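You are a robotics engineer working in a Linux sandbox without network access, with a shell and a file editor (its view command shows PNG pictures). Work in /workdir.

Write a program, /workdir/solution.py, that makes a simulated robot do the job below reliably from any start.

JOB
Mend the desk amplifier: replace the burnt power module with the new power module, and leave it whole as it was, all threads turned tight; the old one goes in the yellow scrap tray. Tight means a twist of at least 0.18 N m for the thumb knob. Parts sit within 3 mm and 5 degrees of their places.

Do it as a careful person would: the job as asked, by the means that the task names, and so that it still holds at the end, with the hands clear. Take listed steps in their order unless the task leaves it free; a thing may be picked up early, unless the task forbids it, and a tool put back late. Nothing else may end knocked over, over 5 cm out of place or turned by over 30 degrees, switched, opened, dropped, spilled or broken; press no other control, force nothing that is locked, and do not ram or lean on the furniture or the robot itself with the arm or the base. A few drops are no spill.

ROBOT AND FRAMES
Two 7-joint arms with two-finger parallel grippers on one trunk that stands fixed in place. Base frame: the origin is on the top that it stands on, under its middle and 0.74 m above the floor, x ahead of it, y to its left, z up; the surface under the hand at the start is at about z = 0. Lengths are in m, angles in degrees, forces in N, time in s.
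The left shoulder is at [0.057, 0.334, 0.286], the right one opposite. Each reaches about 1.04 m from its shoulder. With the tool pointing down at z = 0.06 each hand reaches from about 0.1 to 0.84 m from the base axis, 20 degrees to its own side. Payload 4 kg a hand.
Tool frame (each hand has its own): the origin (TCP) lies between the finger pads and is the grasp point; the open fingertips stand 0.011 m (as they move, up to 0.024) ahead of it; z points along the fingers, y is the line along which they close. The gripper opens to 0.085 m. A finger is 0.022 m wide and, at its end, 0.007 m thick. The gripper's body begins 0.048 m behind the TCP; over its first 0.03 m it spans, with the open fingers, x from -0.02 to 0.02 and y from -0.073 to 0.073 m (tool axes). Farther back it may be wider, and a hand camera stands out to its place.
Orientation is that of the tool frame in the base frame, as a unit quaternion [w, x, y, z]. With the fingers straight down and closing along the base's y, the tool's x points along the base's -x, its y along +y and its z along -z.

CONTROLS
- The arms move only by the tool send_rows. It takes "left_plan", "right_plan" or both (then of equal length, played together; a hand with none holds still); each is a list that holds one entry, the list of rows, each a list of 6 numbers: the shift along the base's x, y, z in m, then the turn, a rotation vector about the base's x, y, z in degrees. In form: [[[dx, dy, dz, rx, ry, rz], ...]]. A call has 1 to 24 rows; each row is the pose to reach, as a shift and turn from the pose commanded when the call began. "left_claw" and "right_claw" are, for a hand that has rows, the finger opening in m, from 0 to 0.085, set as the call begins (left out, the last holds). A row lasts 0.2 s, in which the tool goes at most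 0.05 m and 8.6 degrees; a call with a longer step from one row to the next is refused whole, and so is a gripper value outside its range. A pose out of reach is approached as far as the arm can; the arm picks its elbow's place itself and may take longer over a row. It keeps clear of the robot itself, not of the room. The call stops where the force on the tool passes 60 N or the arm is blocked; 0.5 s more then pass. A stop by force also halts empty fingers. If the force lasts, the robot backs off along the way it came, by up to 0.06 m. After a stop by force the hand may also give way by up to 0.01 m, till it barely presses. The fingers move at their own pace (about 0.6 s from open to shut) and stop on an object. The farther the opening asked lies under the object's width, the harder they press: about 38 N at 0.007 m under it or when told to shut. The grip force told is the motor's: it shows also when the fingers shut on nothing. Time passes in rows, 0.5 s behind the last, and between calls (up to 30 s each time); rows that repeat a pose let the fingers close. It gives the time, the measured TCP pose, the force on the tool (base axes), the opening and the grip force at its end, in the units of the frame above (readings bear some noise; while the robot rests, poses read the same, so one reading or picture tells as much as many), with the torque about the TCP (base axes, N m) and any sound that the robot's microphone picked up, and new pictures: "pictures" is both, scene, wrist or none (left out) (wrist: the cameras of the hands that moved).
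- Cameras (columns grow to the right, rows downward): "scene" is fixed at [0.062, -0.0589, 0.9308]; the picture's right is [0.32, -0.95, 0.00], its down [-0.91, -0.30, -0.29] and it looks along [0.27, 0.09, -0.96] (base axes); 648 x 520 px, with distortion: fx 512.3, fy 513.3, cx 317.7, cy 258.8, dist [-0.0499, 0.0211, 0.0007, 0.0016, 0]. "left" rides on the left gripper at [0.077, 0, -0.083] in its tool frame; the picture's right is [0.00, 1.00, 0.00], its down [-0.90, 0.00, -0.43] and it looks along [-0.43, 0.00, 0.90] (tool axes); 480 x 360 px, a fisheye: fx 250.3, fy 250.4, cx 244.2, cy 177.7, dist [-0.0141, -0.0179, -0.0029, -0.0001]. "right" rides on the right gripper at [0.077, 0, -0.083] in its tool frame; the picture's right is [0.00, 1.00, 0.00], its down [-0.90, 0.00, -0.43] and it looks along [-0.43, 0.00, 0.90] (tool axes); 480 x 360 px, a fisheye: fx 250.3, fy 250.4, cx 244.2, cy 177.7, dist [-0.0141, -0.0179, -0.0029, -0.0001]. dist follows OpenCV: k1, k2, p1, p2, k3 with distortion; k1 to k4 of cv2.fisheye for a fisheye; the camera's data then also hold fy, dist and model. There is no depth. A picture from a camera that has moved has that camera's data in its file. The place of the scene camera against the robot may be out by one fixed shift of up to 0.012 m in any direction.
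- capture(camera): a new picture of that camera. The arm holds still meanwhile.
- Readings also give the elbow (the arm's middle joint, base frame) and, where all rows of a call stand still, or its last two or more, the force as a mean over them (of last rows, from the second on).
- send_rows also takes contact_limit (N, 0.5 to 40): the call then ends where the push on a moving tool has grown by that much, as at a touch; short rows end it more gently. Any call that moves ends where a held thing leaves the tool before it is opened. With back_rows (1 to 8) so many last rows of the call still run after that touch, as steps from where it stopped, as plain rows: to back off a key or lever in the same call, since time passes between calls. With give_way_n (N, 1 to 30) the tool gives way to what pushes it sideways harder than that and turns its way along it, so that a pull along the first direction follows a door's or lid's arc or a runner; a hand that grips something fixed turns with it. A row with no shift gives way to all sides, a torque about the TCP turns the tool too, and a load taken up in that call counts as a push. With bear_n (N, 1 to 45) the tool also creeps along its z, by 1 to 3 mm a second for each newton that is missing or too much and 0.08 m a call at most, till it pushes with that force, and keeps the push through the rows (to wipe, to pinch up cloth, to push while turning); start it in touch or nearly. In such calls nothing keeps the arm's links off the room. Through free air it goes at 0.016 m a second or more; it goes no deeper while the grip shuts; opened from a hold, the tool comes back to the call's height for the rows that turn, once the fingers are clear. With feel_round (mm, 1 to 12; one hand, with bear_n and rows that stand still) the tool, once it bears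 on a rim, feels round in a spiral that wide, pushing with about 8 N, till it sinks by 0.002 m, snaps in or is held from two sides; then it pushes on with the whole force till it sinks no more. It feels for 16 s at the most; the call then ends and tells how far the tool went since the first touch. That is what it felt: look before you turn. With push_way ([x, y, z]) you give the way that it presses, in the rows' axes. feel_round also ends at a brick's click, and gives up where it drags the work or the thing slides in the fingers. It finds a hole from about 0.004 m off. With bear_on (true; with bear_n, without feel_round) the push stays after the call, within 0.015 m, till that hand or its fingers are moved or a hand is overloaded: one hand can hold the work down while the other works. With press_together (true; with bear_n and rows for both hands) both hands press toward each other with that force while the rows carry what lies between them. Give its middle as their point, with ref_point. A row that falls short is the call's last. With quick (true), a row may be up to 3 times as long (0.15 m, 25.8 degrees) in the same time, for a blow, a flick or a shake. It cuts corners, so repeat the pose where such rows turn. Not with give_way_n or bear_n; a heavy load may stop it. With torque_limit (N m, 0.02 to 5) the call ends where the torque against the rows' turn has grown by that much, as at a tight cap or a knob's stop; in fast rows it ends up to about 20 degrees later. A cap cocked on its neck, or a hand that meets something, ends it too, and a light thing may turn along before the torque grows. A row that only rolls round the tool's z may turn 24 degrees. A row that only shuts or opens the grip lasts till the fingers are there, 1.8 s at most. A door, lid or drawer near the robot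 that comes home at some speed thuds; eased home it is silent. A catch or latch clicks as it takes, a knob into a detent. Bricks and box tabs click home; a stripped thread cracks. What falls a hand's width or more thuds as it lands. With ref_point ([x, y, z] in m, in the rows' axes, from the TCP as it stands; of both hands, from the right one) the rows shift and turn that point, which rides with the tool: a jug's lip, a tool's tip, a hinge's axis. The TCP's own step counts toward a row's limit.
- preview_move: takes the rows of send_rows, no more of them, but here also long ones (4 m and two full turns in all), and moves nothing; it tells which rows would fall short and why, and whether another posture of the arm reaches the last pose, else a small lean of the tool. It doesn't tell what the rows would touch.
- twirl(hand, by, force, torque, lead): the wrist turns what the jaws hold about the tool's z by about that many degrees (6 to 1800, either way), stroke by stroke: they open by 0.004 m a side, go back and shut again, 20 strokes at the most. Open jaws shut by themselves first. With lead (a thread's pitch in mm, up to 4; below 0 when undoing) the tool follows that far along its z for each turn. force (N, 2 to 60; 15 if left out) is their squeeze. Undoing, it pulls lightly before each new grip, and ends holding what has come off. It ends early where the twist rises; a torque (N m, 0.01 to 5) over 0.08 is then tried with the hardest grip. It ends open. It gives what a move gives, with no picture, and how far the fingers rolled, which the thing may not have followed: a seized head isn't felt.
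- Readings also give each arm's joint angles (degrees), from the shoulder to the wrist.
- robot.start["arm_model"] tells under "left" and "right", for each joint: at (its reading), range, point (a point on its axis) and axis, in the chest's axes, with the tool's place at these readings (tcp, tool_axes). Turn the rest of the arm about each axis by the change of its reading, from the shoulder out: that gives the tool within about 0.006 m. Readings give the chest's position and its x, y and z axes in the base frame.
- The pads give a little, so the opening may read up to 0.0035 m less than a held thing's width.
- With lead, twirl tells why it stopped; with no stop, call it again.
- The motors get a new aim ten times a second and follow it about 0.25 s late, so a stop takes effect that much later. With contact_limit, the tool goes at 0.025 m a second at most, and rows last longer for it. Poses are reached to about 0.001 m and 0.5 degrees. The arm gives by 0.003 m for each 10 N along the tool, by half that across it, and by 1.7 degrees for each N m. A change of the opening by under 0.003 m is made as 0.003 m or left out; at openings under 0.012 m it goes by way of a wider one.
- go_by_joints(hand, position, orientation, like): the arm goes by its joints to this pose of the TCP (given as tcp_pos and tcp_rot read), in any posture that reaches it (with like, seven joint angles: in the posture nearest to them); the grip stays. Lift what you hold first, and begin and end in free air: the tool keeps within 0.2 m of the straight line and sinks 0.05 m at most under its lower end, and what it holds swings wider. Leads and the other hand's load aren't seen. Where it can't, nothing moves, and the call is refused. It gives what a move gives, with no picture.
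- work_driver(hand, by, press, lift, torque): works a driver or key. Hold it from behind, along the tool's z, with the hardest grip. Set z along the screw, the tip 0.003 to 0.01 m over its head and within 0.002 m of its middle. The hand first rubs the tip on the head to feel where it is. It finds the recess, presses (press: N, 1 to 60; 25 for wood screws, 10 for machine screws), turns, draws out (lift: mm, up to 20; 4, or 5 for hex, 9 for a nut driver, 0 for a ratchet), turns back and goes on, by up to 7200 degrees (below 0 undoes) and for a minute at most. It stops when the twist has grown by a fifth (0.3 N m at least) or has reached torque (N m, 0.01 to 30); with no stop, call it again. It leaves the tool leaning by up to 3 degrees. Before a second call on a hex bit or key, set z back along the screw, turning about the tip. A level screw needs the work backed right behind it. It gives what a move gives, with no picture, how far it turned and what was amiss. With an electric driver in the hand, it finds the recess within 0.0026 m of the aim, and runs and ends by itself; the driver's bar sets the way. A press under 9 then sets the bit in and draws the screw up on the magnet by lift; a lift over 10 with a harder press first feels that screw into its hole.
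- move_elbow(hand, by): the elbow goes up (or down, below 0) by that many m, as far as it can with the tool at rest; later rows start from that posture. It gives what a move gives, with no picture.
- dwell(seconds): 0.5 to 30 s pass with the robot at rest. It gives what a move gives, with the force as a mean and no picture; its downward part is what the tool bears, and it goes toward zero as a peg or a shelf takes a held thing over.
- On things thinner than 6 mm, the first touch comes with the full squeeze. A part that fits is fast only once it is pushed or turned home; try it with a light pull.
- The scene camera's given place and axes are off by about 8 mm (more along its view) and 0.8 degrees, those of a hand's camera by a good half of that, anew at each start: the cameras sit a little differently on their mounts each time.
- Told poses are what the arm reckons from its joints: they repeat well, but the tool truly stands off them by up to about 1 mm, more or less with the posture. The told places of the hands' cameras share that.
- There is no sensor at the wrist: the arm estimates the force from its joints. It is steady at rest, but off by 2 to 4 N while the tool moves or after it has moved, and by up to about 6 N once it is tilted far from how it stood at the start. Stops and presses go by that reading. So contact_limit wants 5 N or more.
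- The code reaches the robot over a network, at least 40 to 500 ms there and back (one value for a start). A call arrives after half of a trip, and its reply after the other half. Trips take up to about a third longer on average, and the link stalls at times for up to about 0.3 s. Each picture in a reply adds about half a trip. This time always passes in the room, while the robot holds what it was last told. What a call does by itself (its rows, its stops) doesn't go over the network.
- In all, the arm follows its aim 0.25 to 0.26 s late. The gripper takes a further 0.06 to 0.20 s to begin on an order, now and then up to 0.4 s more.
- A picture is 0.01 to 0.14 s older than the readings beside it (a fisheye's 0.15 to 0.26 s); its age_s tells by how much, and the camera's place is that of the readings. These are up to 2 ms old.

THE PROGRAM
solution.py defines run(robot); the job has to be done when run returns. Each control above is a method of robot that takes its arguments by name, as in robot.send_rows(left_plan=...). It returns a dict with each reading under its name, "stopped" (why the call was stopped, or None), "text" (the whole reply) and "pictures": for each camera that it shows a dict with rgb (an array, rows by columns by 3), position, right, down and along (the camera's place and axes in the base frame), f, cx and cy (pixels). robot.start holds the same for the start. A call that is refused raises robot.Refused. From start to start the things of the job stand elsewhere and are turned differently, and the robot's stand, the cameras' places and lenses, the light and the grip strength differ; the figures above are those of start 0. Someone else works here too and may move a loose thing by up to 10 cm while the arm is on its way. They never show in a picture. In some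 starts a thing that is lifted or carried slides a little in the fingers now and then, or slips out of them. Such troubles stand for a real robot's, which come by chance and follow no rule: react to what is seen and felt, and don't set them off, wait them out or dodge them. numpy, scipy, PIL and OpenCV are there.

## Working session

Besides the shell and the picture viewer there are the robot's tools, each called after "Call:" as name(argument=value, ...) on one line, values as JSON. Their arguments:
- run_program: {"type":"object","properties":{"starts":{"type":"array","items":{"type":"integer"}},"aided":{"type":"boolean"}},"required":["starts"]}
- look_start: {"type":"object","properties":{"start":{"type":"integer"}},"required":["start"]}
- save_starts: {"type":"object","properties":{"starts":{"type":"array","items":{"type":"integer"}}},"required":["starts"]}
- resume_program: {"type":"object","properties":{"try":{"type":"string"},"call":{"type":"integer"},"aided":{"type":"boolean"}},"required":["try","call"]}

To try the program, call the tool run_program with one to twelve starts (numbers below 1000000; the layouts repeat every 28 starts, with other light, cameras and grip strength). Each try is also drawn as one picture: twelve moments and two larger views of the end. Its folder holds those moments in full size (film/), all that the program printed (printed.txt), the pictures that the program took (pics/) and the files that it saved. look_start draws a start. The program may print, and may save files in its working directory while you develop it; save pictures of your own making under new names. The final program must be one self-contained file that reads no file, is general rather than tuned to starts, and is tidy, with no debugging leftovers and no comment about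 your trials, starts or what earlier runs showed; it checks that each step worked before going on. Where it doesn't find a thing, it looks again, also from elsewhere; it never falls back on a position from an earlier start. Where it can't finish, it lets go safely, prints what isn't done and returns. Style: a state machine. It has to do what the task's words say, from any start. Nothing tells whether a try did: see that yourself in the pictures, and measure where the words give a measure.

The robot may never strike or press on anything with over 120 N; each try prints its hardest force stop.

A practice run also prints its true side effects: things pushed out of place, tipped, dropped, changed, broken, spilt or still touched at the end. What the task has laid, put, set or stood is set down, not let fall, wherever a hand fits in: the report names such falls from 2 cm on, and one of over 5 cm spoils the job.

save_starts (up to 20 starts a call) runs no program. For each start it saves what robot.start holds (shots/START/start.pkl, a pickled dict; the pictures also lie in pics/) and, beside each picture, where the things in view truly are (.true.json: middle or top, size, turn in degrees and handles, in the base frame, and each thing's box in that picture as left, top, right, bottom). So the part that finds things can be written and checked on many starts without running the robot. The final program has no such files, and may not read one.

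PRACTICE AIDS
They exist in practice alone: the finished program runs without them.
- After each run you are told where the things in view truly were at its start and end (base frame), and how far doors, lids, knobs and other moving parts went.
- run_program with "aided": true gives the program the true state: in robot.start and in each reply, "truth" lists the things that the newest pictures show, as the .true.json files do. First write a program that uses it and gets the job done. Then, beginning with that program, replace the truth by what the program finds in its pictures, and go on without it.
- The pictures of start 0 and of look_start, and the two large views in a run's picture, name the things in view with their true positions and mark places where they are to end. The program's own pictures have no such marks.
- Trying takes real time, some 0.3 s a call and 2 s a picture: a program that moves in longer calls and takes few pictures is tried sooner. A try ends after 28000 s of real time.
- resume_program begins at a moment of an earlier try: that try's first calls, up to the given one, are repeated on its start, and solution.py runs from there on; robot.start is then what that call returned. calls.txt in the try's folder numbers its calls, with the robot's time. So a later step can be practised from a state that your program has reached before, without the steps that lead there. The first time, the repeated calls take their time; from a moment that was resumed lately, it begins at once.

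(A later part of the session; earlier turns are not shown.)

```bash
cd /workdir; cat dev/src/00_head.py dev/src/22_things.py
```

```text
"""Mend the desk amplifier: swap its burnt power module for the new one.

The job runs as a state machine (class Job): knob off, lid off, old module into
the tray, new module in, lid on, knob tight, hands clear.  Things are found with
the hand cameras, every move is checked against a model of the room, and every
step is verified before the next one begins.

Lengths are in metres and angles in degrees.  A pose is a 4 x 4 matrix in the
base frame; a thing's own frame stands upright under the middle of its foot.
"""
import math
from collections import Counter
from dataclasses import dataclass, field
from enum import Enum

import cv2
import numpy as np
from scipy.spatial.transform import Rotation

HANDS = ("left", "right")


class Trouble(Exception):
    """A step did not come out as it should."""


class Refusal(Trouble):
    """The robot would not carry out a call."""


class Blocked(Trouble):
    """An arm has no free way to where it should go."""


class Moved(Trouble):
    """A thing was found away from where the hand was heading."""


class Missing(Trouble):
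    """A thing was not found from any lookout."""


# ---------------------------------------------------------------- geometry

FACE_DOWN = np.diag([-1.0, 1.0, -1.0, 1.0])


def upright(x=0.0, y=0.0, z=0.0, yaw=0.0):
    c, s = math.cos(math.radians(yaw)), math.sin(math.radians(yaw))
    return np.array([[c, -s, 0, x], [s, c, 0, y], [0, 0, 1, z], [0, 0, 0, 1.0]])


def pointing_down(x=0.0, y=0.0, z=0.0, yaw=0.0):
    return upright(x, y, z, yaw) @ FACE_DOWN


def frame(position, axes):
    pose = np.eye(4)
    pose[:3, :3], pose[:3, 3] = axes, position
    return pose


def twist(step):
    """The pose for three shifts and a rotation vector."""
    return frame(step[:3], Rotation.from_rotvec(step[3:], degrees=True).as_matrix())


def raised(pose, height):
    return upright(z=height) @ pose


def inverse(pose):
    return frame(-pose[:3, :3].T @ pose[:3, 3], pose[:3, :3].T)


def placed(pose, points):
    return np.asarray(points) @ pose[:3, :3].T + pose[:3, 3]


def yaw_of(pose):
    return math.degrees(math.atan2(-pose[0, 1], pose[1, 1]))


def wrapped(angle, period=360.0):
    return (angle + period / 2) % period - period / 2


def apart(a, b):
    """Level distance between two poses."""
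    return float(np.hypot(*(a[:2, 3] - b[:2, 3])))


def turned_apart(a, b):
    return abs(wrapped(yaw_of(a) - yaw_of(b)))


def levelled(pose, height):
    return upright(*pose[:2, 3], height, yaw_of(pose))


def slid_to(pose, target):
    """The pose shifted and turned to the target as if on a level surface: its height and tilt stay."""
    return levelled(target, 0.0) @ inverse(levelled(pose, 0.0)) @ pose


def tilt_of(pose):
    return math.degrees(math.acos(np.clip(pose[2, 2], -1, 1)))


def lean_of(tool):
    return 180 - tilt_of(tool)


def best_first(choices):
    """Tuples, sorted by the merit that they begin with."""
    return sorted(choices, key=lambda choice: -choice[0])


def unit(vectors):
    return vectors / np.maximum(np.linalg.norm(vectors, axis=-1, keepdims=True), 1e-12)


class Solid:
    """An upright box or cylinder. Its extent along each axis is a range, or one number for both sides of zero."""

    def __init__(self, x, y, z, colour=None, rounded=False):
        self.low, self.high = np.transpose([(-span, span) if np.isscalar(span) else span for span in (x, y, z)])
        self.middle, self.half = (self.high + self.low) / 2, (self.high - self.low) / 2
        self.colour, self.rounded = colour, rounded
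        angles = np.linspace(0, math.tau, 16, endpoint=False)
        plan = np.column_stack([np.cos(angles), np.sin(angles)]) if rounded else [(1, 1), (1, -1), (-1, 1), (-1, -1)]
        self.corners = self.middle + self.half * [(*corner, side) for corner in plan for side in (-1, 1)]

    def distance(self, points, pose=np.eye(4)):
        """Signed distance of the points from the solid, which has that pose."""
        off = np.abs(placed(inverse(pose), points) - self.middle)
        if self.rounded:
            off[..., 0], off[..., 1] = np.hypot(off[..., 0], off[..., 1]), 0
        beyond = off - self.half
        return np.linalg.norm(np.maximum(beyond, 0), axis=-1) + np.minimum(beyond.max(axis=-1), 0)


def fingertip_lead(opening):
    """How far the fingertips stand ahead of the TCP."""
    return float(np.interp(opening, [0.015, 0.028, 0.05, 0.075, 0.085],
                           [0.0242, 0.0225, 0.020, 0.0136, 0.011]))


# ---------------------------------------------------------------- the things

MOST_LEAN, EASY_LEAN = 62, 50
ALONG_Y = np.array([0.0, 1.0, 0.0])
FINGER_CORNERS = (-0.011, 0, 0.0225), (0.011, 0, 0.0225)
SHADES = np.array([(1 / 3, 1 / 3, 1 / 3), (-1, 0, 1), (-0.5, 1, -0.5)])
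SHADE_BLUR = np.array([0.2, 0.06, 0.06])


@dataclass(eq=False)
class Colour:
    """How telling a colour is, and the ranges in which it is brighter, bluer and greener than the table, as logs."""
    weight: float
    ranges: list

    def within(self, shades):
        """How far these shades lie within the ranges, from 1 down to -1."""
        low, high = np.transpose(self.ranges)
        return np.clip((np.minimum(shades - low, high - shades) / SHADE_BLUR).min(axis=-1), -1, 1)


@dataclass(eq=False)
class Grip:
    """The tool's pose in a thing's own frame, and the finger opening before and in the hold."""
    pose: np.ndarray
    opening: float
    width: float
    merit: float = 0.0


@dataclass(eq=False)
class Thing:
    """What a thing looks like, how it is held, and where it is."""
    name: str
    size: tuple                 # of the box that the arms keep out of
    parts: list                 # the solids that it is made of, from the foot up
    tint: tuple                 # mix of log colours that is 0 on the table and 1 or more on the thing
    level: float                # height at which that colour shows
    outline: np.ndarray
    details: np.ndarray = field(default_factory=lambda: np.zeros((0, 11)))
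    screens: list = ()          # the parts that can hide its own edges
    paint: Colour = None        # its colour, if that is plain all over and others can lie on it
    period: float = 180         # the least turn after which it looks the same; 0 if it is round
    grips: list = ()            # holds that serve for fitting it
    spare_grips: list = ()      # holds that only serve for shifting it
    rests: tuple = (0,)         # tilts about the fingers' closing line at which it may be let go on the table
    sides: tuple = ()           # tilts about its own y at which it lies on a side
    most_tilt: float = 180      # how far it may be found tipped
    hover: float = 0.095        # the height of its foot at which it is carried
    stand_off: float = 0.0      # how far a hand that holds it must draw back to see beneath it
    carrier: object = None      # the thing or hand that it moves with
    offset: np.ndarray = field(default_factory=upright)     # its pose on the carrier, or else in the base frame
    lost: bool = True

    @property
    def edges(self):
        return np.vstack([self.outline, self.details])

    @property
    def box(self):
        return Solid(self.size[0] / 2, self.size[1] / 2, (0, self.size[2]))

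    @property
    def main_part(self):
        return max(self.parts, key=lambda part: part.colour.weight)

    @property
    def pose(self):
        return self.offset if self.carrier is None else self.carrier.pose @ self.offset

    @property
    def astray(self):
        """True if it lies loose, but not upright on the table."""
        return self.carrier is None and (tilt_of(self.pose) > 1 or self.pose[2, 3] > 0.001)

    @property
    def base(self):
        return self.carrier if isinstance(self.carrier, Thing) else self

    def put(self, offset, carrier=None):
        self.offset, self.carrier, self.lost = offset, carrier, False

    def seen_at(self, pose):
        """Take over a measured pose, with the turn nearest to the former one among those that look alike.

        A round thing that lies tipped is instead taken with its y level, since fingers close along that.
        """
        turn = wrapped(yaw_of(self.pose) - yaw_of(pose))
        if self.period:
            turn = self.period * round(turn / self.period)
        elif tilt_of(pose) > 1:
            turn = math.degrees(math.atan2(pose[2, 1], pose[2, 0]))
        pose = pose @ upright(yaw=turn)
        self.lost = False
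        self.base.put(pose if self.carrier is None else pose @ inverse(self.offset))

    def middle(self, pose):
        return placed(pose, (0, 0, self.size[2] / 2))

    def bottom(self, pose):
        """The height of its lowest point in that pose."""
        return min(placed(pose, part.corners)[:, 2].min() for part in self.parts)

    def above_table(self, pose):
        return raised(pose, max(0, -self.bottom(pose)))

    def lying(self, tilt, axis=ALONG_Y):
        """Its pose with that tilt, on the table and with its middle above the origin."""
        pose = twist([0, 0, 0, *tilt * axis])
        return upright(*-self.middle(pose)[:2], -self.bottom(pose)) @ pose

    def lift(self, pose=None):
        """How far it has to rise from this pose, or from where it is, to be carried."""
        return self.hover - self.bottom(self.pose if pose is None else pose)

    def ways_to_rest(self, offset):
        """Merits and poses in which a hand that holds it with that offset can lay it on the table at the origin."""
        closing, ways = unit(offset[1, :3] * [1, 1, 0]), []
        for tilt, axis in [(tilt, closing) for tilt in self.rests] + [(tilt, ALONG_Y) for tilt in self.sides]:
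            pose = self.lying(tilt, axis)
            tool = pose @ inverse(offset)
            fingers_level = abs(tool[2, 1]) < 0.35
            if lean_of(tool) < MOST_LEAN and fingers_level and placed(tool, FINGER_CORNERS)[:, 2].min() > -0.003:
                ways.append((-0.003 * abs(tilt) - 0.001 * lean_of(tool), pose))
        return best_first(ways)

    def footprint(self):
        """Points spread over its foot."""
        x, y = (np.linspace(-side / 2, side / 2, 2 + int(side / 0.015)) for side in self.size[:2])
        return np.stack(np.meshgrid(x, y, [0.0]), axis=-1).reshape(-1, 3)

    def balls(self, pose):
        """Balls along the rim of its foot, and one in its top."""
        half = np.array(self.size[:2]) / 2 - 0.005
        rim = rectangle(*half, 0.005, BRIGHT, spacing=0.015)[:, :3]
        corners = np.array([(1, 1, 0), (1, -1, 0), (-1, 1, 0), (-1, -1, 0)]) * [*half, 0] + [0, 0, 0.005]
        centres = placed(pose, np.vstack([rim, corners]))
        top = *placed(pose, self.parts[-1].middle), self.parts[-1].half.min()
        return np.vstack([np.column_stack([centres, np.full(len(centres), 0.005)]), top])


ACROSS_X, ACROSS_Y, ACROSS_Z = [(0, 0, 90), (0, 0, -90)], [(0, 0, 0), (0, 0, 180)], [(90, 0, 0), (-90, 0, 0)]


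def pinches(point, turns, width, leans=range(-180, 180, 15), merit=0.0):
    """Holds with the ends of the pads on either side of a point, the hand leaning every way about the closing line."""
    return [Grip(twist([*point, *turn]) @ FACE_DOWN @ twist([0, 0, 0, 0, lean, 0])
                 @ upright(x=aside, z=0.004 - fingertip_lead(width)), width + 0.014, width, merit - abs(aside))
            for turn in turns for lean in leans for aside in (0, -0.007, 0.007)]


def walls(x, y, height):
    """Four walls, each pair of them filling that range on either side of the middle."""
    return [wall for side in (-1, 1) for wall in (Solid(sorted(side * np.array(x)), y[1], (0, height)),
                                                  Solid(x[1], sorted(side * np.array(y)), (0, height)))]


YELLOW = (0.0, 1.4, -1.4)
LID_SEAT = upright(z=0.042)
KNOB_SEAT = upright(z=0.068)
THREAD_START = upright(z=0.0735)
MODULE_SEAT = upright(x=0.040, z=0.007)
WINDINGS = np.array([(x, y, 0.03) for x in (-0.056, -0.048, -0.04) for y in (-0.016, 0.016)])
TRAY_FLOOR = 0.004

BLACK = Colour(1.0, [(-9, -0.38), (-0.15, 0.32), (-0.2, 0.1)])
BLUE = Colour(1.0, [(-9, 9), (0.24, 9), (-0.15, 0.1)])
RED = Colour(1.0, [(-9, 9), (-9, 0.1), (-9, -0.1)])
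DARK = Colour(0.4, [(-9, -0.42), (-9, 9), (-0.2, 0.12)])
GREY = Colour(0.3, [(-9, 9), (0.05, 0.4), (-0.2, 0.12)])
AMBER = Colour(1.0, [(-9, 9), (-9, -0.3), (0.1, 9)])


def make_case():
    capacitors = [circle(0.0065, 0.0325, (-1.0, 0.0, 0.0), count=14, middle=(-0.004, y)) for y in (-0.034, 0.034)]
    parts = [Solid(0.072, 0.052, (0, 0.008)), Solid(0.004, 0.004, (0, 0.08), rounded=True),
             Solid((-0.066, -0.03), 0.024, (0, 0.04)), *walls((0.07, 0.072), (0.05, 0.064), 0.0493),
             *(Solid((-0.011, 0.003), (y - 0.007, y + 0.007), (0, 0.0325), rounded=True) for y in (-0.034, 0.034))]
    return Thing("amplifier", (0.15, 0.135, 0.082), parts, (-1.6, 1.2, -0.3), 0.045,
                 rectangle(0.0718, 0.0518, 0.0493, (1.0, 0.0, 0.0)), np.vstack(capacitors))


def make_lid():
    vents = [straight((side * 0.038, y, 0.0101), (side * 0.064, y, 0.0101), DARK_BLUE, LINE, spacing=0.006)
             for side in (-1, 1) for y in np.linspace(-0.036, 0.036, 10)]
    ridge = Solid(0.026, 0.045, (0.0095, 0.026), BLUE)
    parts = [Solid(0.069, 0.049, (0, 0.0065), BLUE), Solid(0.075, 0.055, (0.0065, 0.0095), BLUE), ridge]
    return Thing("lid", (0.15, 0.11, 0.026), parts, (-2.3, -0.3, 1.7), 0.013,
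                 rectangle(0.075, 0.055, 0.0095, (1.0, 0.0, -0.85), drop=0.003), np.vstack(vents), screens=[ridge],
                 grips=[Grip(pointing_down(z=0.0325, yaw=yaw), 0.075, 0.052) for yaw in (90, -90)],
                 spare_grips=pinches((0, 0, 0.018), ACROSS_X, 0.052, range(-30, 31, 15)),
                 paint=BLUE, most_tilt=60, hover=0.12, stand_off=0.055)


def make_knob():
    parts = [Solid(0.009, 0.009, (0, 0.0048), BLACK, True), Solid(0.0139, 0.0139, (0.0048, 0.014), BLACK, True)]
    yaws = range(0, 360, 45)
    return Thing("thumb knob", (0.028, 0.028, 0.014), parts, (-0.2, -0.2, -0.2), 0.011,
                 circle(0.0139, 0.014, (-0.3, 0.8, 0.5), drop=0.0092, count=36), circle(0.003, 0.014, BRIGHT, count=14),
                 period=0, grips=[Grip(pointing_down(z=0.0245, yaw=yaw), 0.05, 0.0272) for yaw in yaws],
                 spare_grips=pinches((0, 0, 0.007), [(0, 0, yaw) for yaw in yaws], 0.0272),
                 rests=(*range(-45, 46, 15), -90, 90, 180), sides=(90,))


def make_module(name, board, soot=()):
    fins = [straight((x, -0.017, 0.035), (x, 0.009, 0.035), BRIGHT, LINE, spacing=0.004)
            for x in np.linspace(-0.0142, 0.0142, 7)]
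    capacitors = [circle(0.0032, 0.021, np.negative(BRIGHT), count=10, middle=(x, 0.019)) for x in (-0.011, 0.011)]
    heat_sink = Solid(0.015, (-0.017, 0.009), (0.0106, 0.035), GREY)
    cans = [Solid((x - 0.004, x + 0.004), (0.015, 0.023), (0.0106, 0.021), DARK) for x in (-0.011, 0.011)]
    parts = [Solid((-0.0175, -0.0125), 0.018, (0, 0.009), DARK), Solid((0.0125, 0.0175), 0.0105, (0, 0.009), DARK),
             Solid(0.021, 0.027, (0.009, 0.0106), RED), *soot, *cans, heat_sink]
    spare_grips = pinches((0, -0.004, 0.0275), ACROSS_Y, 0.0258) + pinches((0, -0.004, 0.0275), ACROSS_X, 0.030)
    for point, turns, width in (((0, 0, 0.01), ACROSS_Y, 0.054), ((0, 0, 0.01), ACROSS_X, 0.042),
                                *(((x, -0.004, 0.0175), ACROSS_Z, 0.035) for x in (-0.011, 0.011)),
                                *(((x, -0.025, 0.0098), ACROSS_Z, 0.0016) for x in (-0.014, 0.014))):
        spare_grips += pinches(point, turns, width, merit=-0.05)
    return Thing(name, (0.042, 0.054, 0.035), parts, (4.0, -5.0, 1.0), 0.011,
                 rectangle(0.021, 0.027, 0.01, board, drop=0.0007), np.vstack(fins + capacitors), screens=[heat_sink],
                 period=360, grips=[Grip(pointing_down(y=-0.004, z=0.046, yaw=yaw), 0.046, 0.0258) for yaw in (0, 180)],
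                 spare_grips=spare_grips, rests=(*range(-30, 31, 15), 180), sides=(-103, 103))


def make_burnt_module():
    soot = Solid((-0.019, 0.011), (-0.003, 0.027), (0.0105, 0.0106), DARK, True)
    return make_module("burnt module", NOT_DARK_RED, [soot])


def make_tray():
    parts = [Solid(0.06, 0.05, (0, TRAY_FLOOR)), *walls((0.057, 0.06), (0.047, 0.05), 0.024)]
    return Thing("scrap tray", (0.12, 0.10, 0.04), parts, YELLOW, 0.02,
                 rectangle(0.0597, 0.0497, 0.024, (-0.3, -0.5, 1.0), drop=0.0045), paint=AMBER)
```

```bash
cd /workdir; cat runs/042_start2/printed.txt | head -60; echo ------; cat runs/042_start12/printed.txt | head -40; echo -----; cat runs/042_start9/printed.txt; echo ----; cat runs/042_start21/printed.txt; echo ----; cat runs/042_start5/printed.txt
```

```text
PLAN [('NEW_IN', 'travel', 0.352)]
INJECT ('NEW_IN', 'travel', 0.352) new module (0.1268 -0.0413 0.1367) y57.7 t20.9
While trying to plug the new module in: the new module slipped out of the fingers.
While trying to plug the new module in: go_by_joints was refused: it found no way there; nothing moved.
While trying to plug the new module in: go_by_joints was refused: it found no way there; nothing moved.
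While trying to plug the new module in: go_by_joints was refused: it found no way there; nothing moved.
While trying to plug the new module in: go_by_joints was refused: it found no way there; nothing moved.
While trying to plug the new module in: go_by_joints was refused: it found no way there; nothing moved.
While trying to plug the new module in: go_by_joints was refused: it found no way there; nothing moved.
While trying to plug the new module in: go_by_joints was refused: it found no way there; nothing moved.
While trying to plug the new module in: go_by_joints was refused: it found no way there; nothing moved.
While trying to plug the new module in: go_by_joints was refused: it found no way there; nothing moved.
While trying to plug the new module in: go_by_joints was refused: it found no way there; nothing moved.
While trying to plug the new module in: go_by_joints was refused: it found no way there; nothing moved.
While trying to plug the new module in: go_by_joints was refused: it found no way there; nothing moved.
While trying to plug the new module in: go_by_joints was refused: it found no way there; nothing moved.
While trying to plug the new module in: the new module was let go before it stood upright.
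While trying to plug the new module in: the new module was let go before it stood upright.
Not done: plug the new module in; put the lid back on; set the thumb knob on its stud; turn the thumb knob tight.
------
PLAN [('KNOB_OFF', 'travel', 0.368), ('OLD_OUT', 'travel', 0.878), ('NEW_IN', 'travel', 0.858)]
INJECT ('KNOB_OFF', 'travel', 0.368) thumb knob (0.2583 0.0030 0.0997) y-79.1 t1.7
While trying to unscrew the thumb knob: the thumb knob slipped out of the fingers.
While trying to unscrew the thumb knob: the thumb knob was let go before it stood upright.
While trying to unscrew the thumb knob: the thumb knob slipped out of the fingers.
INJECT ('OLD_OUT', 'travel', 0.878) burnt module (0.2406 0.1671 0.0985) y-95.7 t0.3
While trying to put the burnt module into the scrap tray: the burnt module slipped out of the fingers.
While trying to put the burnt module into the scrap tray: the burnt module was shifted to where it can be gripped.
INJECT ('NEW_IN', 'travel', 0.858) new module (0.1440 -0.0814 0.0948) y-172.4 t0.5
While trying to plug the new module in: the new module slipped out of the fingers.
While trying to plug the new module in: no hand can get at the new module.
While trying to plug the new module in: no hand can get at the new module.
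While trying to plug the new module in: no hand can get at the new module.
While trying to plug the new module in: no hand can get at the new module.
While trying to plug the new module in: no hand can get at the new module.
While trying to plug the new module in: no hand can get at the new module.
While trying to plug the new module in: no hand can get at the new module.
While trying to plug the new module in: no hand can get at the new module.
While trying to plug the new module in: no hand can get at the new module.
While trying to plug the new module in: no hand can get at the new module.
While trying to plug the new module in: no hand can get at the new module.
While trying to plug the new module in: no hand can get at the new module.
While trying to plug the new module in: no hand can get at the new module.
While trying to plug the new module in: no hand can get at the new module.
While trying to plug the new module in: no hand can get at the new module.
Not done: plug the new module in; put the lid back on; set the thumb knob on its stud; turn the thumb knob tight.
-----
PLAN [('OLD_OUT', 'travel', 0.463), ('KNOB_ON', 'lift', 0.073)]
INJECT ('OLD_OUT', 'travel', 0.463) burnt module (0.2601 0.1189 0.1153) y-165.4 t1.1
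While trying to put the burnt module into the scrap tray: the burnt module slipped out of the fingers.
While trying to put the burnt module into the scrap tray: the burnt module was shifted to where it can be gripped.
While trying to put the burnt module into the scrap tray: the burnt module was shifted to where it can be gripped.
While trying to plug the new module in: the new module was shifted to where it can be gripped.
INJECT ('KNOB_ON', 'lift', 0.073) thumb knob (0.1524 0.0728 0.0725) y150.5 t0.0
While trying to set the thumb knob on its stud: the thumb knob slipped out of the fingers.
While trying to set the thumb knob on its stud: the thumb knob was shifted to where it can be gripped.
The amplifier is mended.
----
PLAN [('KNOB_OFF', 'down', 0.058), ('LID_OFF', 'down', 0.009), ('OLD_OUT', 'travel', 0.643)]
INJECT ('KNOB_OFF', 'down', 0.058) thumb knob (0.2117 -0.1798 0.0694) y-120.0 t0.1
While trying to unscrew the thumb knob: the thumb knob slipped out of the fingers.
INJECT ('LID_OFF', 'down', 0.009) lid (0.2120 0.1318 0.0202) y-0.1 t0.1
While trying to take the lid off: the lid slipped out of the fingers.
INJECT ('OLD_OUT', 'travel', 0.643) burnt module (0.1316 -0.1384 0.0979) y57.4 t0.1
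While trying to put the burnt module into the scrap tray: the burnt module slipped out of the fingers.
While trying to put the burnt module into the scrap tray: the burnt module slipped out of the fingers.
While trying to put the burnt module into the scrap tray: the fingers did not close on the burnt module as they should.
While trying to put the burnt module into the scrap tray: the burnt module was let go before it stood upright.
While trying to put the burnt module into the scrap tray: the right arm has no free way.
While trying to put the burnt module into the scrap tray: the burnt module was let go before it stood upright.
While trying to plug the new module in: the new module was shifted to where it can be gripped.
While trying to plug the new module in: the new module slipped out of the fingers.
While trying to plug the new module in: the new module was let go before it stood upright.
While trying to plug the new module in: the new module slipped out of the fingers.
While trying to set the thumb knob on its stud: the thumb knob slipped out of the fingers.
While trying to set the thumb knob on its stud: the thumb knob was shifted to where it can be gripped.
While trying to set the thumb knob on its stud: the thumb knob is not where it was put.
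While trying to set the thumb knob on its stud: the thumb knob was shifted to where it can be gripped.
While trying to set the thumb knob on its stud: the thumb knob is not where it was put.
While trying to set the thumb knob on its stud: no hand can get at the thumb knob.
While trying to set the thumb knob on its stud: the thumb knob was shifted to where it can be gripped.
While trying to set the thumb knob on its stud: the thumb knob is not where it was put.
While trying to set the thumb knob on its stud: no hand can get at the thumb knob.
While trying to set the thumb knob on its stud: the thumb knob was let go before it stood upright.
While trying to set the thumb knob on its stud: the thumb knob was let go before it stood upright.
While trying to set the thumb knob on its stud: the thumb knob was let go before it stood upright.
The amplifier is mended.
----
PLAN [('KNOB_OFF', 'travel', 0.684), ('LID_OFF', 'down', 0.024), ('LID_ON', 'travel', 0.124), ('KNOB_ON', 'lift', 0.092)]
INJECT ('KNOB_OFF', 'travel', 0.684) thumb knob (0.2887 -0.0465 0.1173) y-118.8 t1.4
While trying to unscrew the thumb knob: the thumb knob slipped out of the fingers.
INJECT ('LID_OFF', 'down', 0.024) lid (0.2839 -0.2637 0.0357) y30.1 t0.2
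While trying to take the lid off: the lid slipped out of the fingers.
INJECT ('LID_ON', 'travel', 0.124) lid (0.2598 -0.2464 0.1211) y28.7 t1.7
While trying to put the lid back on: the lid slipped out of the fingers.
INJECT ('KNOB_ON', 'lift', 0.092) thumb knob (0.2877 -0.0462 0.0922) y-118.6 t0.1
While trying to set the thumb knob on its stud: the thumb knob slipped out of the fingers.
While trying to set the thumb knob on its stud: the thumb knob was let go before it stood upright.
While trying to set the thumb knob on its stud: the thumb knob was let go before it stood upright.
While trying to set the thumb knob on its stud: the thumb knob was let go before it stood upright.
While trying to set the thumb knob on its stud: the thumb knob was let go before it stood upright.
While trying to set the thumb knob on its stud: the thumb knob was let go before it stood upright.
The amplifier is mended.
```

```bash
cd /workdir; cat dev/state.py; cat tmp/inj.py; cat tmp/x2.py; cat dev/recorder.py; cat dev/build.sh
```

```text
exec(open('/workdir/dev/vis.py').read()); exec(load_src('26','30','40','50'))
import time
def job_at(run,call):
    """a Job as it stood at the last look before that call"""
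    L=pickle.load(open('/workdir/runs/%s/log.pkl'%run,'rb'))
    class R:
        class Refused(Exception): pass
    R.start=dict(L[0]['rep']); 
    for e in L[:call+1]:
        if 'left_tcp_pos' in e['rep']: R.start.update({k:v for k,v in e['rep'].items() if k!='arm_model' and k!='pictures'})
    job=Job(R); st=[e['job'] for e in L[:call+1] if e.get('job')][-1]
    named={x.name:x for x in [*job.room.things,*job.hands]}
    for n,(off,car,lost) in st['things'].items(): named[n].put(off,named.get(car)); named[n].lost=lost
    for n,v in st['hands'].items(): h=named[n]; h.lens,h.calibrated,h.held_width,h.gripped,h.aim=v
    job.room.open_ground=[s[2] for e in L[:call+1] for s in e.get('states',[]) if s[2] is not None][-1]; job.overviews=[None]
    return job

# ---- dev-only slip injector: _PLAN = [(state, where, amount)], where in lift (height), travel (share), down
_PLAN = []
def _due(hand, where):
    if hand.load is not None and _PLAN and _PLAN[0][1] == where and _PLAN[0][0] == REC.tag and not vars(REC).get('busy'):
        return _PLAN.pop(0)
def _slip(hand, what):
    thing = hand.load
    hand.link.call('send_rows', **{hand.name + '_plan': [[[0] * 6] * 3], hand.name + '_claw': hand.held_width + 0.005})
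    _bi.print('INJECT', what, thing.name, _d(thing.pose)); _p('INJECT', what, _d(thing.pose))
    hand.link.reply = dict(hand.link.reply, stopped='left the tool'); hand.check_load()
_lo, _tr, _td, _rc = Bench.lift_out, Hand.travel, Bench.touch_down, Job.recover
def _lift_out(hand):
    d = _due(hand, 'lift')
    if d:
        hand.rise(hand.pose[2, 3] + min(0.02, d[2]), 0.002); hand.rise(hand.pose[2, 3] + d[2] - 0.02); _slip(hand, d)
    _lo(hand)
def _travel(hand, goal):
    d = _due(hand, 'travel')
    if d:
        hand.other.park(); way = np.array([hand.posture, *hand.plan(goal)]); at = d[2] * (len(way) - 1); n = min(int(at), len(way) - 2)
        hand._follow([*way[1:n + 1], way[n] + (at - n) * (way[n + 1] - way[n])]); _slip(hand, d)
    _tr(hand, goal)
def _touch_down(hand, *a):
    d = _due(hand, 'down')
    if d: hand.rise(hand.pose[2, 3] + d[2]); _slip(hand, d)
    return _td(hand, *a)
def _recover(job, trouble):
    REC.busy = True
    try: _rc(job, trouble)
    finally: REC.busy = False
Bench.lift_out, Hand.travel, Bench.touch_down, Job.recover = staticmethod(_lift_out), _travel, staticmethod(_touch_down), _recover
def _until(job, first, last):
    """run from a state until another one begins"""
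    class Stop(BaseException): pass
    def stop(): raise Stop
    setattr(job, last.lower(), stop)
    try: job.run(State[first])
    except Stop: _bi.print('reached', last)
_run0 = _run
def _run(robot):
    rng = np.random.default_rng(int(np.asarray(robot.start['pictures']['scene']['rgb'], np.int64).sum()) + _SEED)
    for s in ('KNOB_OFF', 'LID_OFF', 'OLD_OUT', 'NEW_IN', 'LID_ON', 'KNOB_ON'):
        if rng.random() < _ODDS.get(s, 0.5):
            w = rng.choice(['lift', 'travel', 'travel', 'down'])
            _PLAN.append((s, str(w), round(float({'lift': rng.uniform(0.02, 0.1), 'travel': rng.uniform(0.05, 1), 'down': rng.uniform(0, 0.07)}[w]), 3)))
    _bi.print('PLAN', _PLAN)
    _run0(robot)
_SEED, _ODDS = 2, {'KNOB_OFF': 0.45, 'KNOB_ON': 0.45, 'OLD_OUT': 0.5, 'LID_OFF': 0.3, 'LID_ON': 0.3, 'NEW_IN': 0.45}

# ---- dev-only recorder
import pickle as _pickle, time as _time, traceback as _tb, builtins as _bi
_TRACE = open('trace.txt', 'w')
def _t(*a): _bi.print(*a, file=_TRACE, flush=True)
def print(*a): _bi.print(*a); _t('>>>', *a)
class _Rec:
    def __init__(s, robot):
        s._r = robot; s.Refused = robot.Refused; s.start = robot.start; s.log = []; s.tag = ''; s.truth = {}; s.t0 = _time.time(); s.clock = 0
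        if 'arm_model' not in s.start:
            s.start = dict(s.start); s.start['arm_model'] = _pickle.load(open('/workdir/shots/0/start.pkl', 'rb'))['arm_model']
        s._note('start', {}, s.start)
    def _note(s, name, kw, rep):
        d = {k: v for k, v in rep.items() if k != 'pictures'}
        d['pictures'] = {c: {**{k: v for k, v in p.items() if k != 'rgb'}, 'png': cv2.imencode('.png', np.ascontiguousarray(p['rgb']))[1]} for c, p in (rep.get('pictures') or {}).items()}
        for t in rep.get('truth') or []: s.truth[t['name']] = t
        if 'clock' in rep: s.clock = rep['clock']
        s.log.append(dict(call=name, kw=kw, rep=d, tag=s.tag, real=_time.time() - s.t0))
        if (rep.get('stopped') and ('contact_limit' not in kw or 'as much as was asked' not in rep['stopped'])) or 'leant' in rep.get('text', '') or rep.get('heard'):
            _t('   [%d %.0fs %s]' % (len(s.log) - 1, s.clock, name), rep.get('heard') or '', (rep.get('stopped') or '')[:110])
    def __getattr__(s, name):
        f = getattr(s._r, name)
        def call(**kw):
            try: rep = f(**kw)
            except s.Refused as e:
                _t('   REFUSED', name, e); s.log.append(dict(call=name, kw=kw, rep={'refused': str(e), 'pictures': {}}, tag=s.tag, real=_time.time() - s.t0)); raise
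            s._note(name, kw, rep); return rep
        return call
    def save(s):
        _pickle.dump(s.log, open('log.pkl', 'wb')); _t('calls', len(s.log), 'clock', s.clock, 'real %.0f' % (_time.time() - s.t0))
_run = run
def run(robot):
    global REC
    REC = _Rec(robot)
    try: _run(REC)
    except Exception: print(_tb.format_exc())
    finally: REC.save()
# ---- dev-only tracing
def _d(p): return '(%.4f %.4f %.4f) y%.1f t%.1f' % (*p[:3, 3], yaw_of(p), np.degrees(np.arccos(np.clip(abs(p[2, 2]), -1, 1))))
_NAMES = {'amplifier': 'amplifier case', 'lid': 'amplifier lid', 'thumb knob': 'thumb knob', 'new module': 'new power module', 'burnt module': 'burnt power module', 'scrap tray': 'yellow scrap tray'}
def _err(thing, pose):
    t = REC.truth.get(_NAMES[thing.name])
    if not t: return ''
    e = placed(upright(yaw=-yaw_of(pose)), pose[:3, 3] - [*t['centre'][:2], t['foot_top_z'][0]]) * 1e3
    return 'err(%.1f %.1f %.1f) %.0f tilt %s' % (*e, wrapped(yaw_of(pose) - t['yaw'], thing.period or 1), t.get('tilt'))
def _p(*a): _t('[%d %.0fs]' % (len(REC.log) - 1, REC.clock), *a)
def _snapshot(job):
    return dict(things={t.name: (t.offset.copy(), getattr(t.carrier, 'name', None), t.lost) for t in job.room.things},
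                hands={h.name: (h.lens, h.calibrated, h.held_width, h.gripped, h.aim) for h in job.hands},
                extra={k: v for k, v in vars(job).items() if isinstance(v, (int, float, bool, np.ndarray))})
def _restore(job, run, state, nth=0):
    L = _pickle.load(open('/workdir/runs/%s/log.pkl' % run, 'rb'))
    name, st, ground = [s for e in L for s in e.get('states', []) if s[0] == state][nth]
    named = {x.name: x for x in [*job.room.things, *job.hands]}
    for n, (off, car, lost) in st['things'].items(): named[n].put(off, named.get(car)); named[n].lost = lost
    for n, v in st['hands'].items(): h = named[n]; h.lens, h.calibrated, h.held_width, h.gripped, h.aim = v
    vars(job).update(st['extra']); job.room.open_ground = ground; job.overviews = [None]; REC.job = job
    return job
def _wrap(cls, name, before=None, after=None):
    f = getattr(cls, name)
    def g(*a, **k):
        if before: before(*a, **k)
        r = f(*a, **k)
        if after: after(r, *a, **k)
        return r
    setattr(cls, name, g)
for _s in State:
    if _s is not State.DONE:
        def _b(job, _s=_s):
            REC.tag = _s.name; _p('=====', _s.name); REC.job = job
            REC.log[-1].setdefault('states', []).append((_s.name, _snapshot(job), job.room.open_ground))
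        _wrap(Job, _s.name.lower(), _b)
_LAST = {}
_few = fit_near
def fit_near(thing, view, *a, **k):
    r = _few(thing, view, *a, **k); _LAST.setdefault('first', r[1]); _LAST['last'] = r; return r
_fl = fit_load
def fit_load(view, thing, gripped):
    o, s = _fl(view, thing, gripped)
    d = inverse(PADS) @ o @ inverse(gripped) @ PADS
    _p('  load', thing.name, 's%.2f' % s, 'slid', (d[:3, 3] * 1e3).round(1), Rotation.from_matrix(d[:3, :3]).as_rotvec(degrees=True).round(1), _err(thing, view.tool @ o))
    return o, s
_fle = fit_lens
def fit_lens(*a):
    r = _fle(*a); _LAST['lens'] = r[1]; return r
def _note_look(r, hand):
    job = getattr(REC, 'job', None)
    if job: REC.log[-1]['job'] = _snapshot(job)
_wrap(Hand, 'look', None, _note_look)
_wrap(Bench, 'track', lambda *a: _LAST.clear(), lambda r, b, h, t, *a: _p('  track', h.name[0], 'z%.3f' % h.pose[2, 3], b.face_of(t).name, 's%.2f' % _LAST.get('first', -1), _d(b.face_of(t).pose), _err(b.face_of(t), b.face_of(t).pose)))
_wrap(Bench, 'confirm', None, lambda r, b, h, t, tol: b.face_of(t) is not t and _p('  confirm', t.name, 's%.2f' % _LAST['last'][1], 'off %.1f' % (1e3 * apart(_LAST['last'][0], t.pose)), _err(t, t.pose)))
_wrap(Bench, 'calibrate', None, lambda r, b, h, v: _p('  lens', h.name, 's%.2f' % _LAST['lens'], (h.lens[:3, 3] * 1e3).round(1), _err(b.lid, b.lid.pose)))
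_wrap(Bench, 'pick', lambda b, t, h, g, s: _p('  pick', t.name, h.name, _d(t.pose), _err(t, t.pose), 'grip', _d(g.pose), 'lean %.0f w%.0f' % (lean_of(t.pose @ g.pose), g.width * 1e3), 'gap %.3f' % s.gap))
_wrap(Bench, 'set_down', lambda b, h, p, c=None: _p('  set_down', h.load.name, _d(p), 'tilt %.0f lean %.0f' % (tilt_of(p), lean_of(p @ inverse(h.load.offset)))))
_wrap(Bench, 'search', lambda b, t: _p('  search', t.name))
_wrap(Hand, 'lower', None, lambda r, h, g, f, *a: r and _p('  contact', f, 'z %.4f' % h.pose[2, 3], 'load z %.4f' % h.load.pose[2, 3] if h.load else '', h.reading('force')))
_wrap(Hand, 'twirl', None, lambda r, h, *a, **k: _p('  twirl', h.name, r, 'z %.4f' % h.pose[2, 3], h.posture))
_ff = find_fallen
def find_fallen(thing, views, spots, room):
    for e in [e for e in REC.log if e['call'] == 'capture'][-len(views):]: e['tag'] = 'FALL:' + thing.name
    spots = list(spots); ps = _ff(thing, views, spots, room); t = REC.truth.get(_NAMES[thing.name])
    if not ps: _p('  fallen', thing.name, 'not found', len(views), np.round(spots, 3).tolist(), t and (t['centre'], t['tilt']))
    for p in ps: _p('  fallen', thing.name, len(views), 'agree %.2f' % Overlay(thing, views, thing.middle(p), room).agreement(p), thing.middle(p).round(3), 'tilt %.0f' % tilt_of(p), 'bottom %.4f' % thing.bottom(p), t and ('err', ((thing.middle(p) - t['centre']) * 1e3).round(1), 'tilt', t['tilt']))
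    return ps
#!/bin/bash
cd /workdir
if [ "$1" = final ]; then cat dev/src/*.py > solution.py; else cat dev/src/*.py dev/recorder.py $@ > solution.py; fi
python3 -c "import ast,sys; ast.parse(open('/workdir/solution.py').read())" && wc -l solution.py
```

```bash
cd /workdir; grep -n "INJECT" -A60 runs/042_start2/trace.txt | cut -c1-200 | head -120
```

```text
40:[120 456s] INJECT ('NEW_IN', 'travel', 0.352) (0.1268 -0.0413 0.1367) y57.7 t20.9
41->>> While trying to plug the new module in: the new module slipped out of the fingers.
42-[120 456s]   search new module
43-[131 484s]   fallen new module not found 4 [[0.125, 0.288, 0.01], [0.125, 0.252, 0.034], [0.116, 0.321, 0.01]] ([0.125, 0.282, 0.018], 180)
44-[139 532s]   fallen new module not found 4 [[0.11, 0.249, 0.034], [0.113, 0.213, 0.058], [0.119, 0.282, 0.01]] ([0.125, 0.282, 0.018], 180)
45-[147 580s]   fallen new module not found 4 [[0.122, 0.285, 0.01], [0.131, 0.252, 0.034], [0.131, 0.216, 0.058]] ([0.125, 0.282, 0.018], 180)
46-[158 641s]   fallen new module 4 agree 0.69 [0.125 0.282 0.018] tilt 180 bottom 0.0000 ('err', array([-0. , -0.4, -0.5]), 'tilt', 180)
47-[158 641s]   fallen new module 4 agree 0.68 [0.125 0.282 0.018] tilt 180 bottom 0.0000 ('err', array([-0.1, -0.3, -0.5]), 'tilt', 180)
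48-[158 641s]   fallen new module 4 agree 0.69 [0.125 0.282 0.018] tilt 180 bottom 0.0000 ('err', array([-0.1, -0.5, -0.5]), 'tilt', 180)
49-[158 641s]   fallen new module 4 agree 0.69 [0.125 0.282 0.018] tilt 180 bottom 0.0000 ('err', array([-0.2, -0.4, -0.5]), 'tilt', 180)
50-[158 641s]   pick new module left (0.1248 0.2816 0.0350) y7.2 t0.0 err(-0.3 -0.4 35.0) -180 tilt 180 grip (-0.0130 0.0000 0.0025) y-0.0 t60.0 lean 60 w54 gap 0.010
51-   REFUSED go_by_joints it found no way there; nothing moved
52-   REFUSED go_by_joints it found no way there; nothing moved
53-   REFUSED go_by_joints it found no way there; nothing moved
54->>> While trying to plug the new module in: go_by_joints was refused: it found no way there; nothing moved.
55-[167 684s]   search new module
56-[178 710s]   fallen new module 4 agree 0.69 [0.125 0.282 0.018] tilt 180 bottom 0.0000 ('err', array([ 0.1, -0.4, -0.5]), 'tilt', 180)
57-[178 710s]   fallen new module 4 agree 0.69 [0.125 0.282 0.018] tilt 180 bottom 0.0000 ('err', array([ 0.2, -0.3, -0.5]), 'tilt', 180)
58-[178 710s]   fallen new module 4 agree 0.68 [0.125 0.281 0.018] tilt 180 bottom 0.0000 ('err', array([ 0.3, -0.8, -0.5]), 'tilt', 180)
59-[178 710s]   fallen new module 4 agree 0.69 [0.125 0.281 0.018] tilt 180 bottom 0.0000 ('err', array([ 0.1, -0.5, -0.5]), 'tilt', 180)
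60-[178 710s]   pick new module left (0.1251 0.2815 0.0350) y6.9 t0.0 err(0.0 -0.5 35.0) 180 tilt 180 grip (-0.0165 0.0000 0.0086) y-0.0 t60.0 lean 60 w54 gap 0.010
61-   REFUSED go_by_joints it found no way there; nothing moved
62-   REFUSED go_by_joints it found no way there; nothing moved
63-   REFUSED go_by_joints it found no way there; nothing moved
64->>> While trying to plug the new module in: go_by_joints was refused: it found no way there; nothing moved.
65-[187 754s]   search new module
66-[198 782s]   fallen new module 4 agree 0.69 [0.125 0.281 0.018] tilt 180 bottom 0.0000 ('err', array([-0. , -0.7, -0.5]), 'tilt', 180)
67-[198 782s]   fallen new module 4 agree 0.69 [0.125 0.281 0.018] tilt 180 bottom 0.0000 ('err', array([ 0.1, -0.5, -0.5]), 'tilt', 180)
68-[198 782s]   fallen new module 4 agree 0.69 [0.125 0.282 0.018] tilt 180 bottom 0.0000 ('err', array([-0.1, -0.4, -0.5]), 'tilt', 180)
69-[198 782s]   fallen new module 4 agree 0.69 [0.125 0.281 0.018] tilt 180 bottom 0.0000 ('err', array([-0.1, -0.5, -0.5]), 'tilt', 180)
70-[198 782s]   pick new module left (0.1249 0.2815 0.0350) y6.7 t0.0 err(-0.1 -0.5 35.0) 180 tilt 180 grip (-0.0095 0.0000 -0.0036) y-0.0 t60.0 lean 60 w54 gap 0.007
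71-   REFUSED go_by_joints it found no way there; nothing moved
72-   REFUSED go_by_joints it found no way there; nothing moved
73-   REFUSED go_by_joints it found no way there; nothing moved
74->>> While trying to plug the new module in: go_by_joints was refused: it found no way there; nothing moved.
75-[206 823s]   search new module
76-[217 849s]   fallen new module 4 agree 0.69 [0.125 0.282 0.018] tilt 180 bottom 0.0000 ('err', array([-0.2, -0.4, -0.5]), 'tilt', 180)
77-[217 849s]   fallen new module 4 agree 0.69 [0.125 0.281 0.018] tilt 180 bottom 0.0000 ('err', array([-0. , -0.5, -0.5]), 'tilt', 180)
78-[217 849s]   fallen new module 4 agree 0.69 [0.125 0.282 0.018] tilt 180 bottom 0.0000 ('err', array([ 0. , -0.5, -0.5]), 'tilt', 180)
79-[217 849s]   fallen new module 4 agree 0.69 [0.125 0.282 0.018] tilt 180 bottom 0.0000 ('err', array([-0.1, -0.5, -0.5]), 'tilt', 180)
80-[217 849s]   pick new module left (0.1249 0.2815 0.0350) y6.7 t0.0 err(-0.2 -0.5 35.0) 180 tilt 180 grip (-0.0155 0.0000 0.0044) y-0.0 t45.0 lean 45 w54 gap 0.010
81-   REFUSED go_by_joints it found no way there; nothing moved
82-   REFUSED go_by_joints it found no way there; nothing moved
83-   REFUSED go_by_joints it found no way there; nothing moved
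84->>> While trying to plug the new module in: go_by_joints was refused: it found no way there; nothing moved.
85-[225 890s]   search new module
86-[236 917s]   fallen new module 4 agree 0.69 [0.125 0.281 0.018] tilt 180 bottom 0.0000 ('err', array([-0.2, -0.6, -0.5]), 'tilt', 180)
87-[236 917s]   fallen new module 4 agree 0.69 [0.125 0.281 0.018] tilt 180 bottom 0.0000 ('err', array([-0.3, -0.5, -0.5]), 'tilt', 180)
88-[236 917s]   fallen new module 4 agree 0.69 [0.125 0.281 0.018] tilt 180 bottom 0.0000 ('err', array([-0.2, -0.6, -0.5]), 'tilt', 180)
89-[236 917s]   fallen new module 4 agree 0.69 [0.125 0.281 0.018] tilt 180 bottom 0.0000 ('err', array([-0.2, -0.7, -0.5]), 'tilt', 180)
90-[236 917s]   pick new module left (0.1248 0.2813 0.0350) y6.9 t0.0 err(-0.3 -0.7 35.0) 180 tilt 180 grip (-0.0155 0.0000 0.0044) y180.0 t45.0 lean 45 w54 gap 0.010
91-   REFUSED go_by_joints it found no way there; nothing moved
92-   REFUSED go_by_joints it found no way there; nothing moved
93-   REFUSED go_by_joints it found no way there; nothing moved
94->>> While trying to plug the new module in: go_by_joints was refused: it found no way there; nothing moved.
95-[244 962s]   search new module
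96-[256 989s]   fallen new module 4 agree 0.69 [0.125 0.282 0.018] tilt 180 bottom 0.0000 ('err', array([-0.2, -0.4, -0.5]), 'tilt', 180)
97-[256 989s]   fallen new module 4 agree 0.69 [0.125 0.282 0.018] tilt 180 bottom 0.0000 ('err', array([-0.1, -0.3, -0.5]), 'tilt', 180)
98-[256 989s]   fallen new module 4 agree 0.68 [0.125 0.282 0.018] tilt 180 bottom 0.0000 ('err', array([-0.1, -0.4, -0.5]), 'tilt', 180)
99-[256 989s]   fallen new module 4 agree 0.69 [0.125 0.282 0.018] tilt 180 bottom 0.0000 ('err', array([-0.3, -0.5, -0.5]), 'tilt', 180)
100-[256 989s]   pick new module left (0.1247 0.2815 0.0350) y7.0 t0.0 err(-0.3 -0.5 35.0) 180 tilt 180 grip (-0.0106 0.0000 -0.0006) y180.0 t45.0 lean 45 w54 gap 0.008
```

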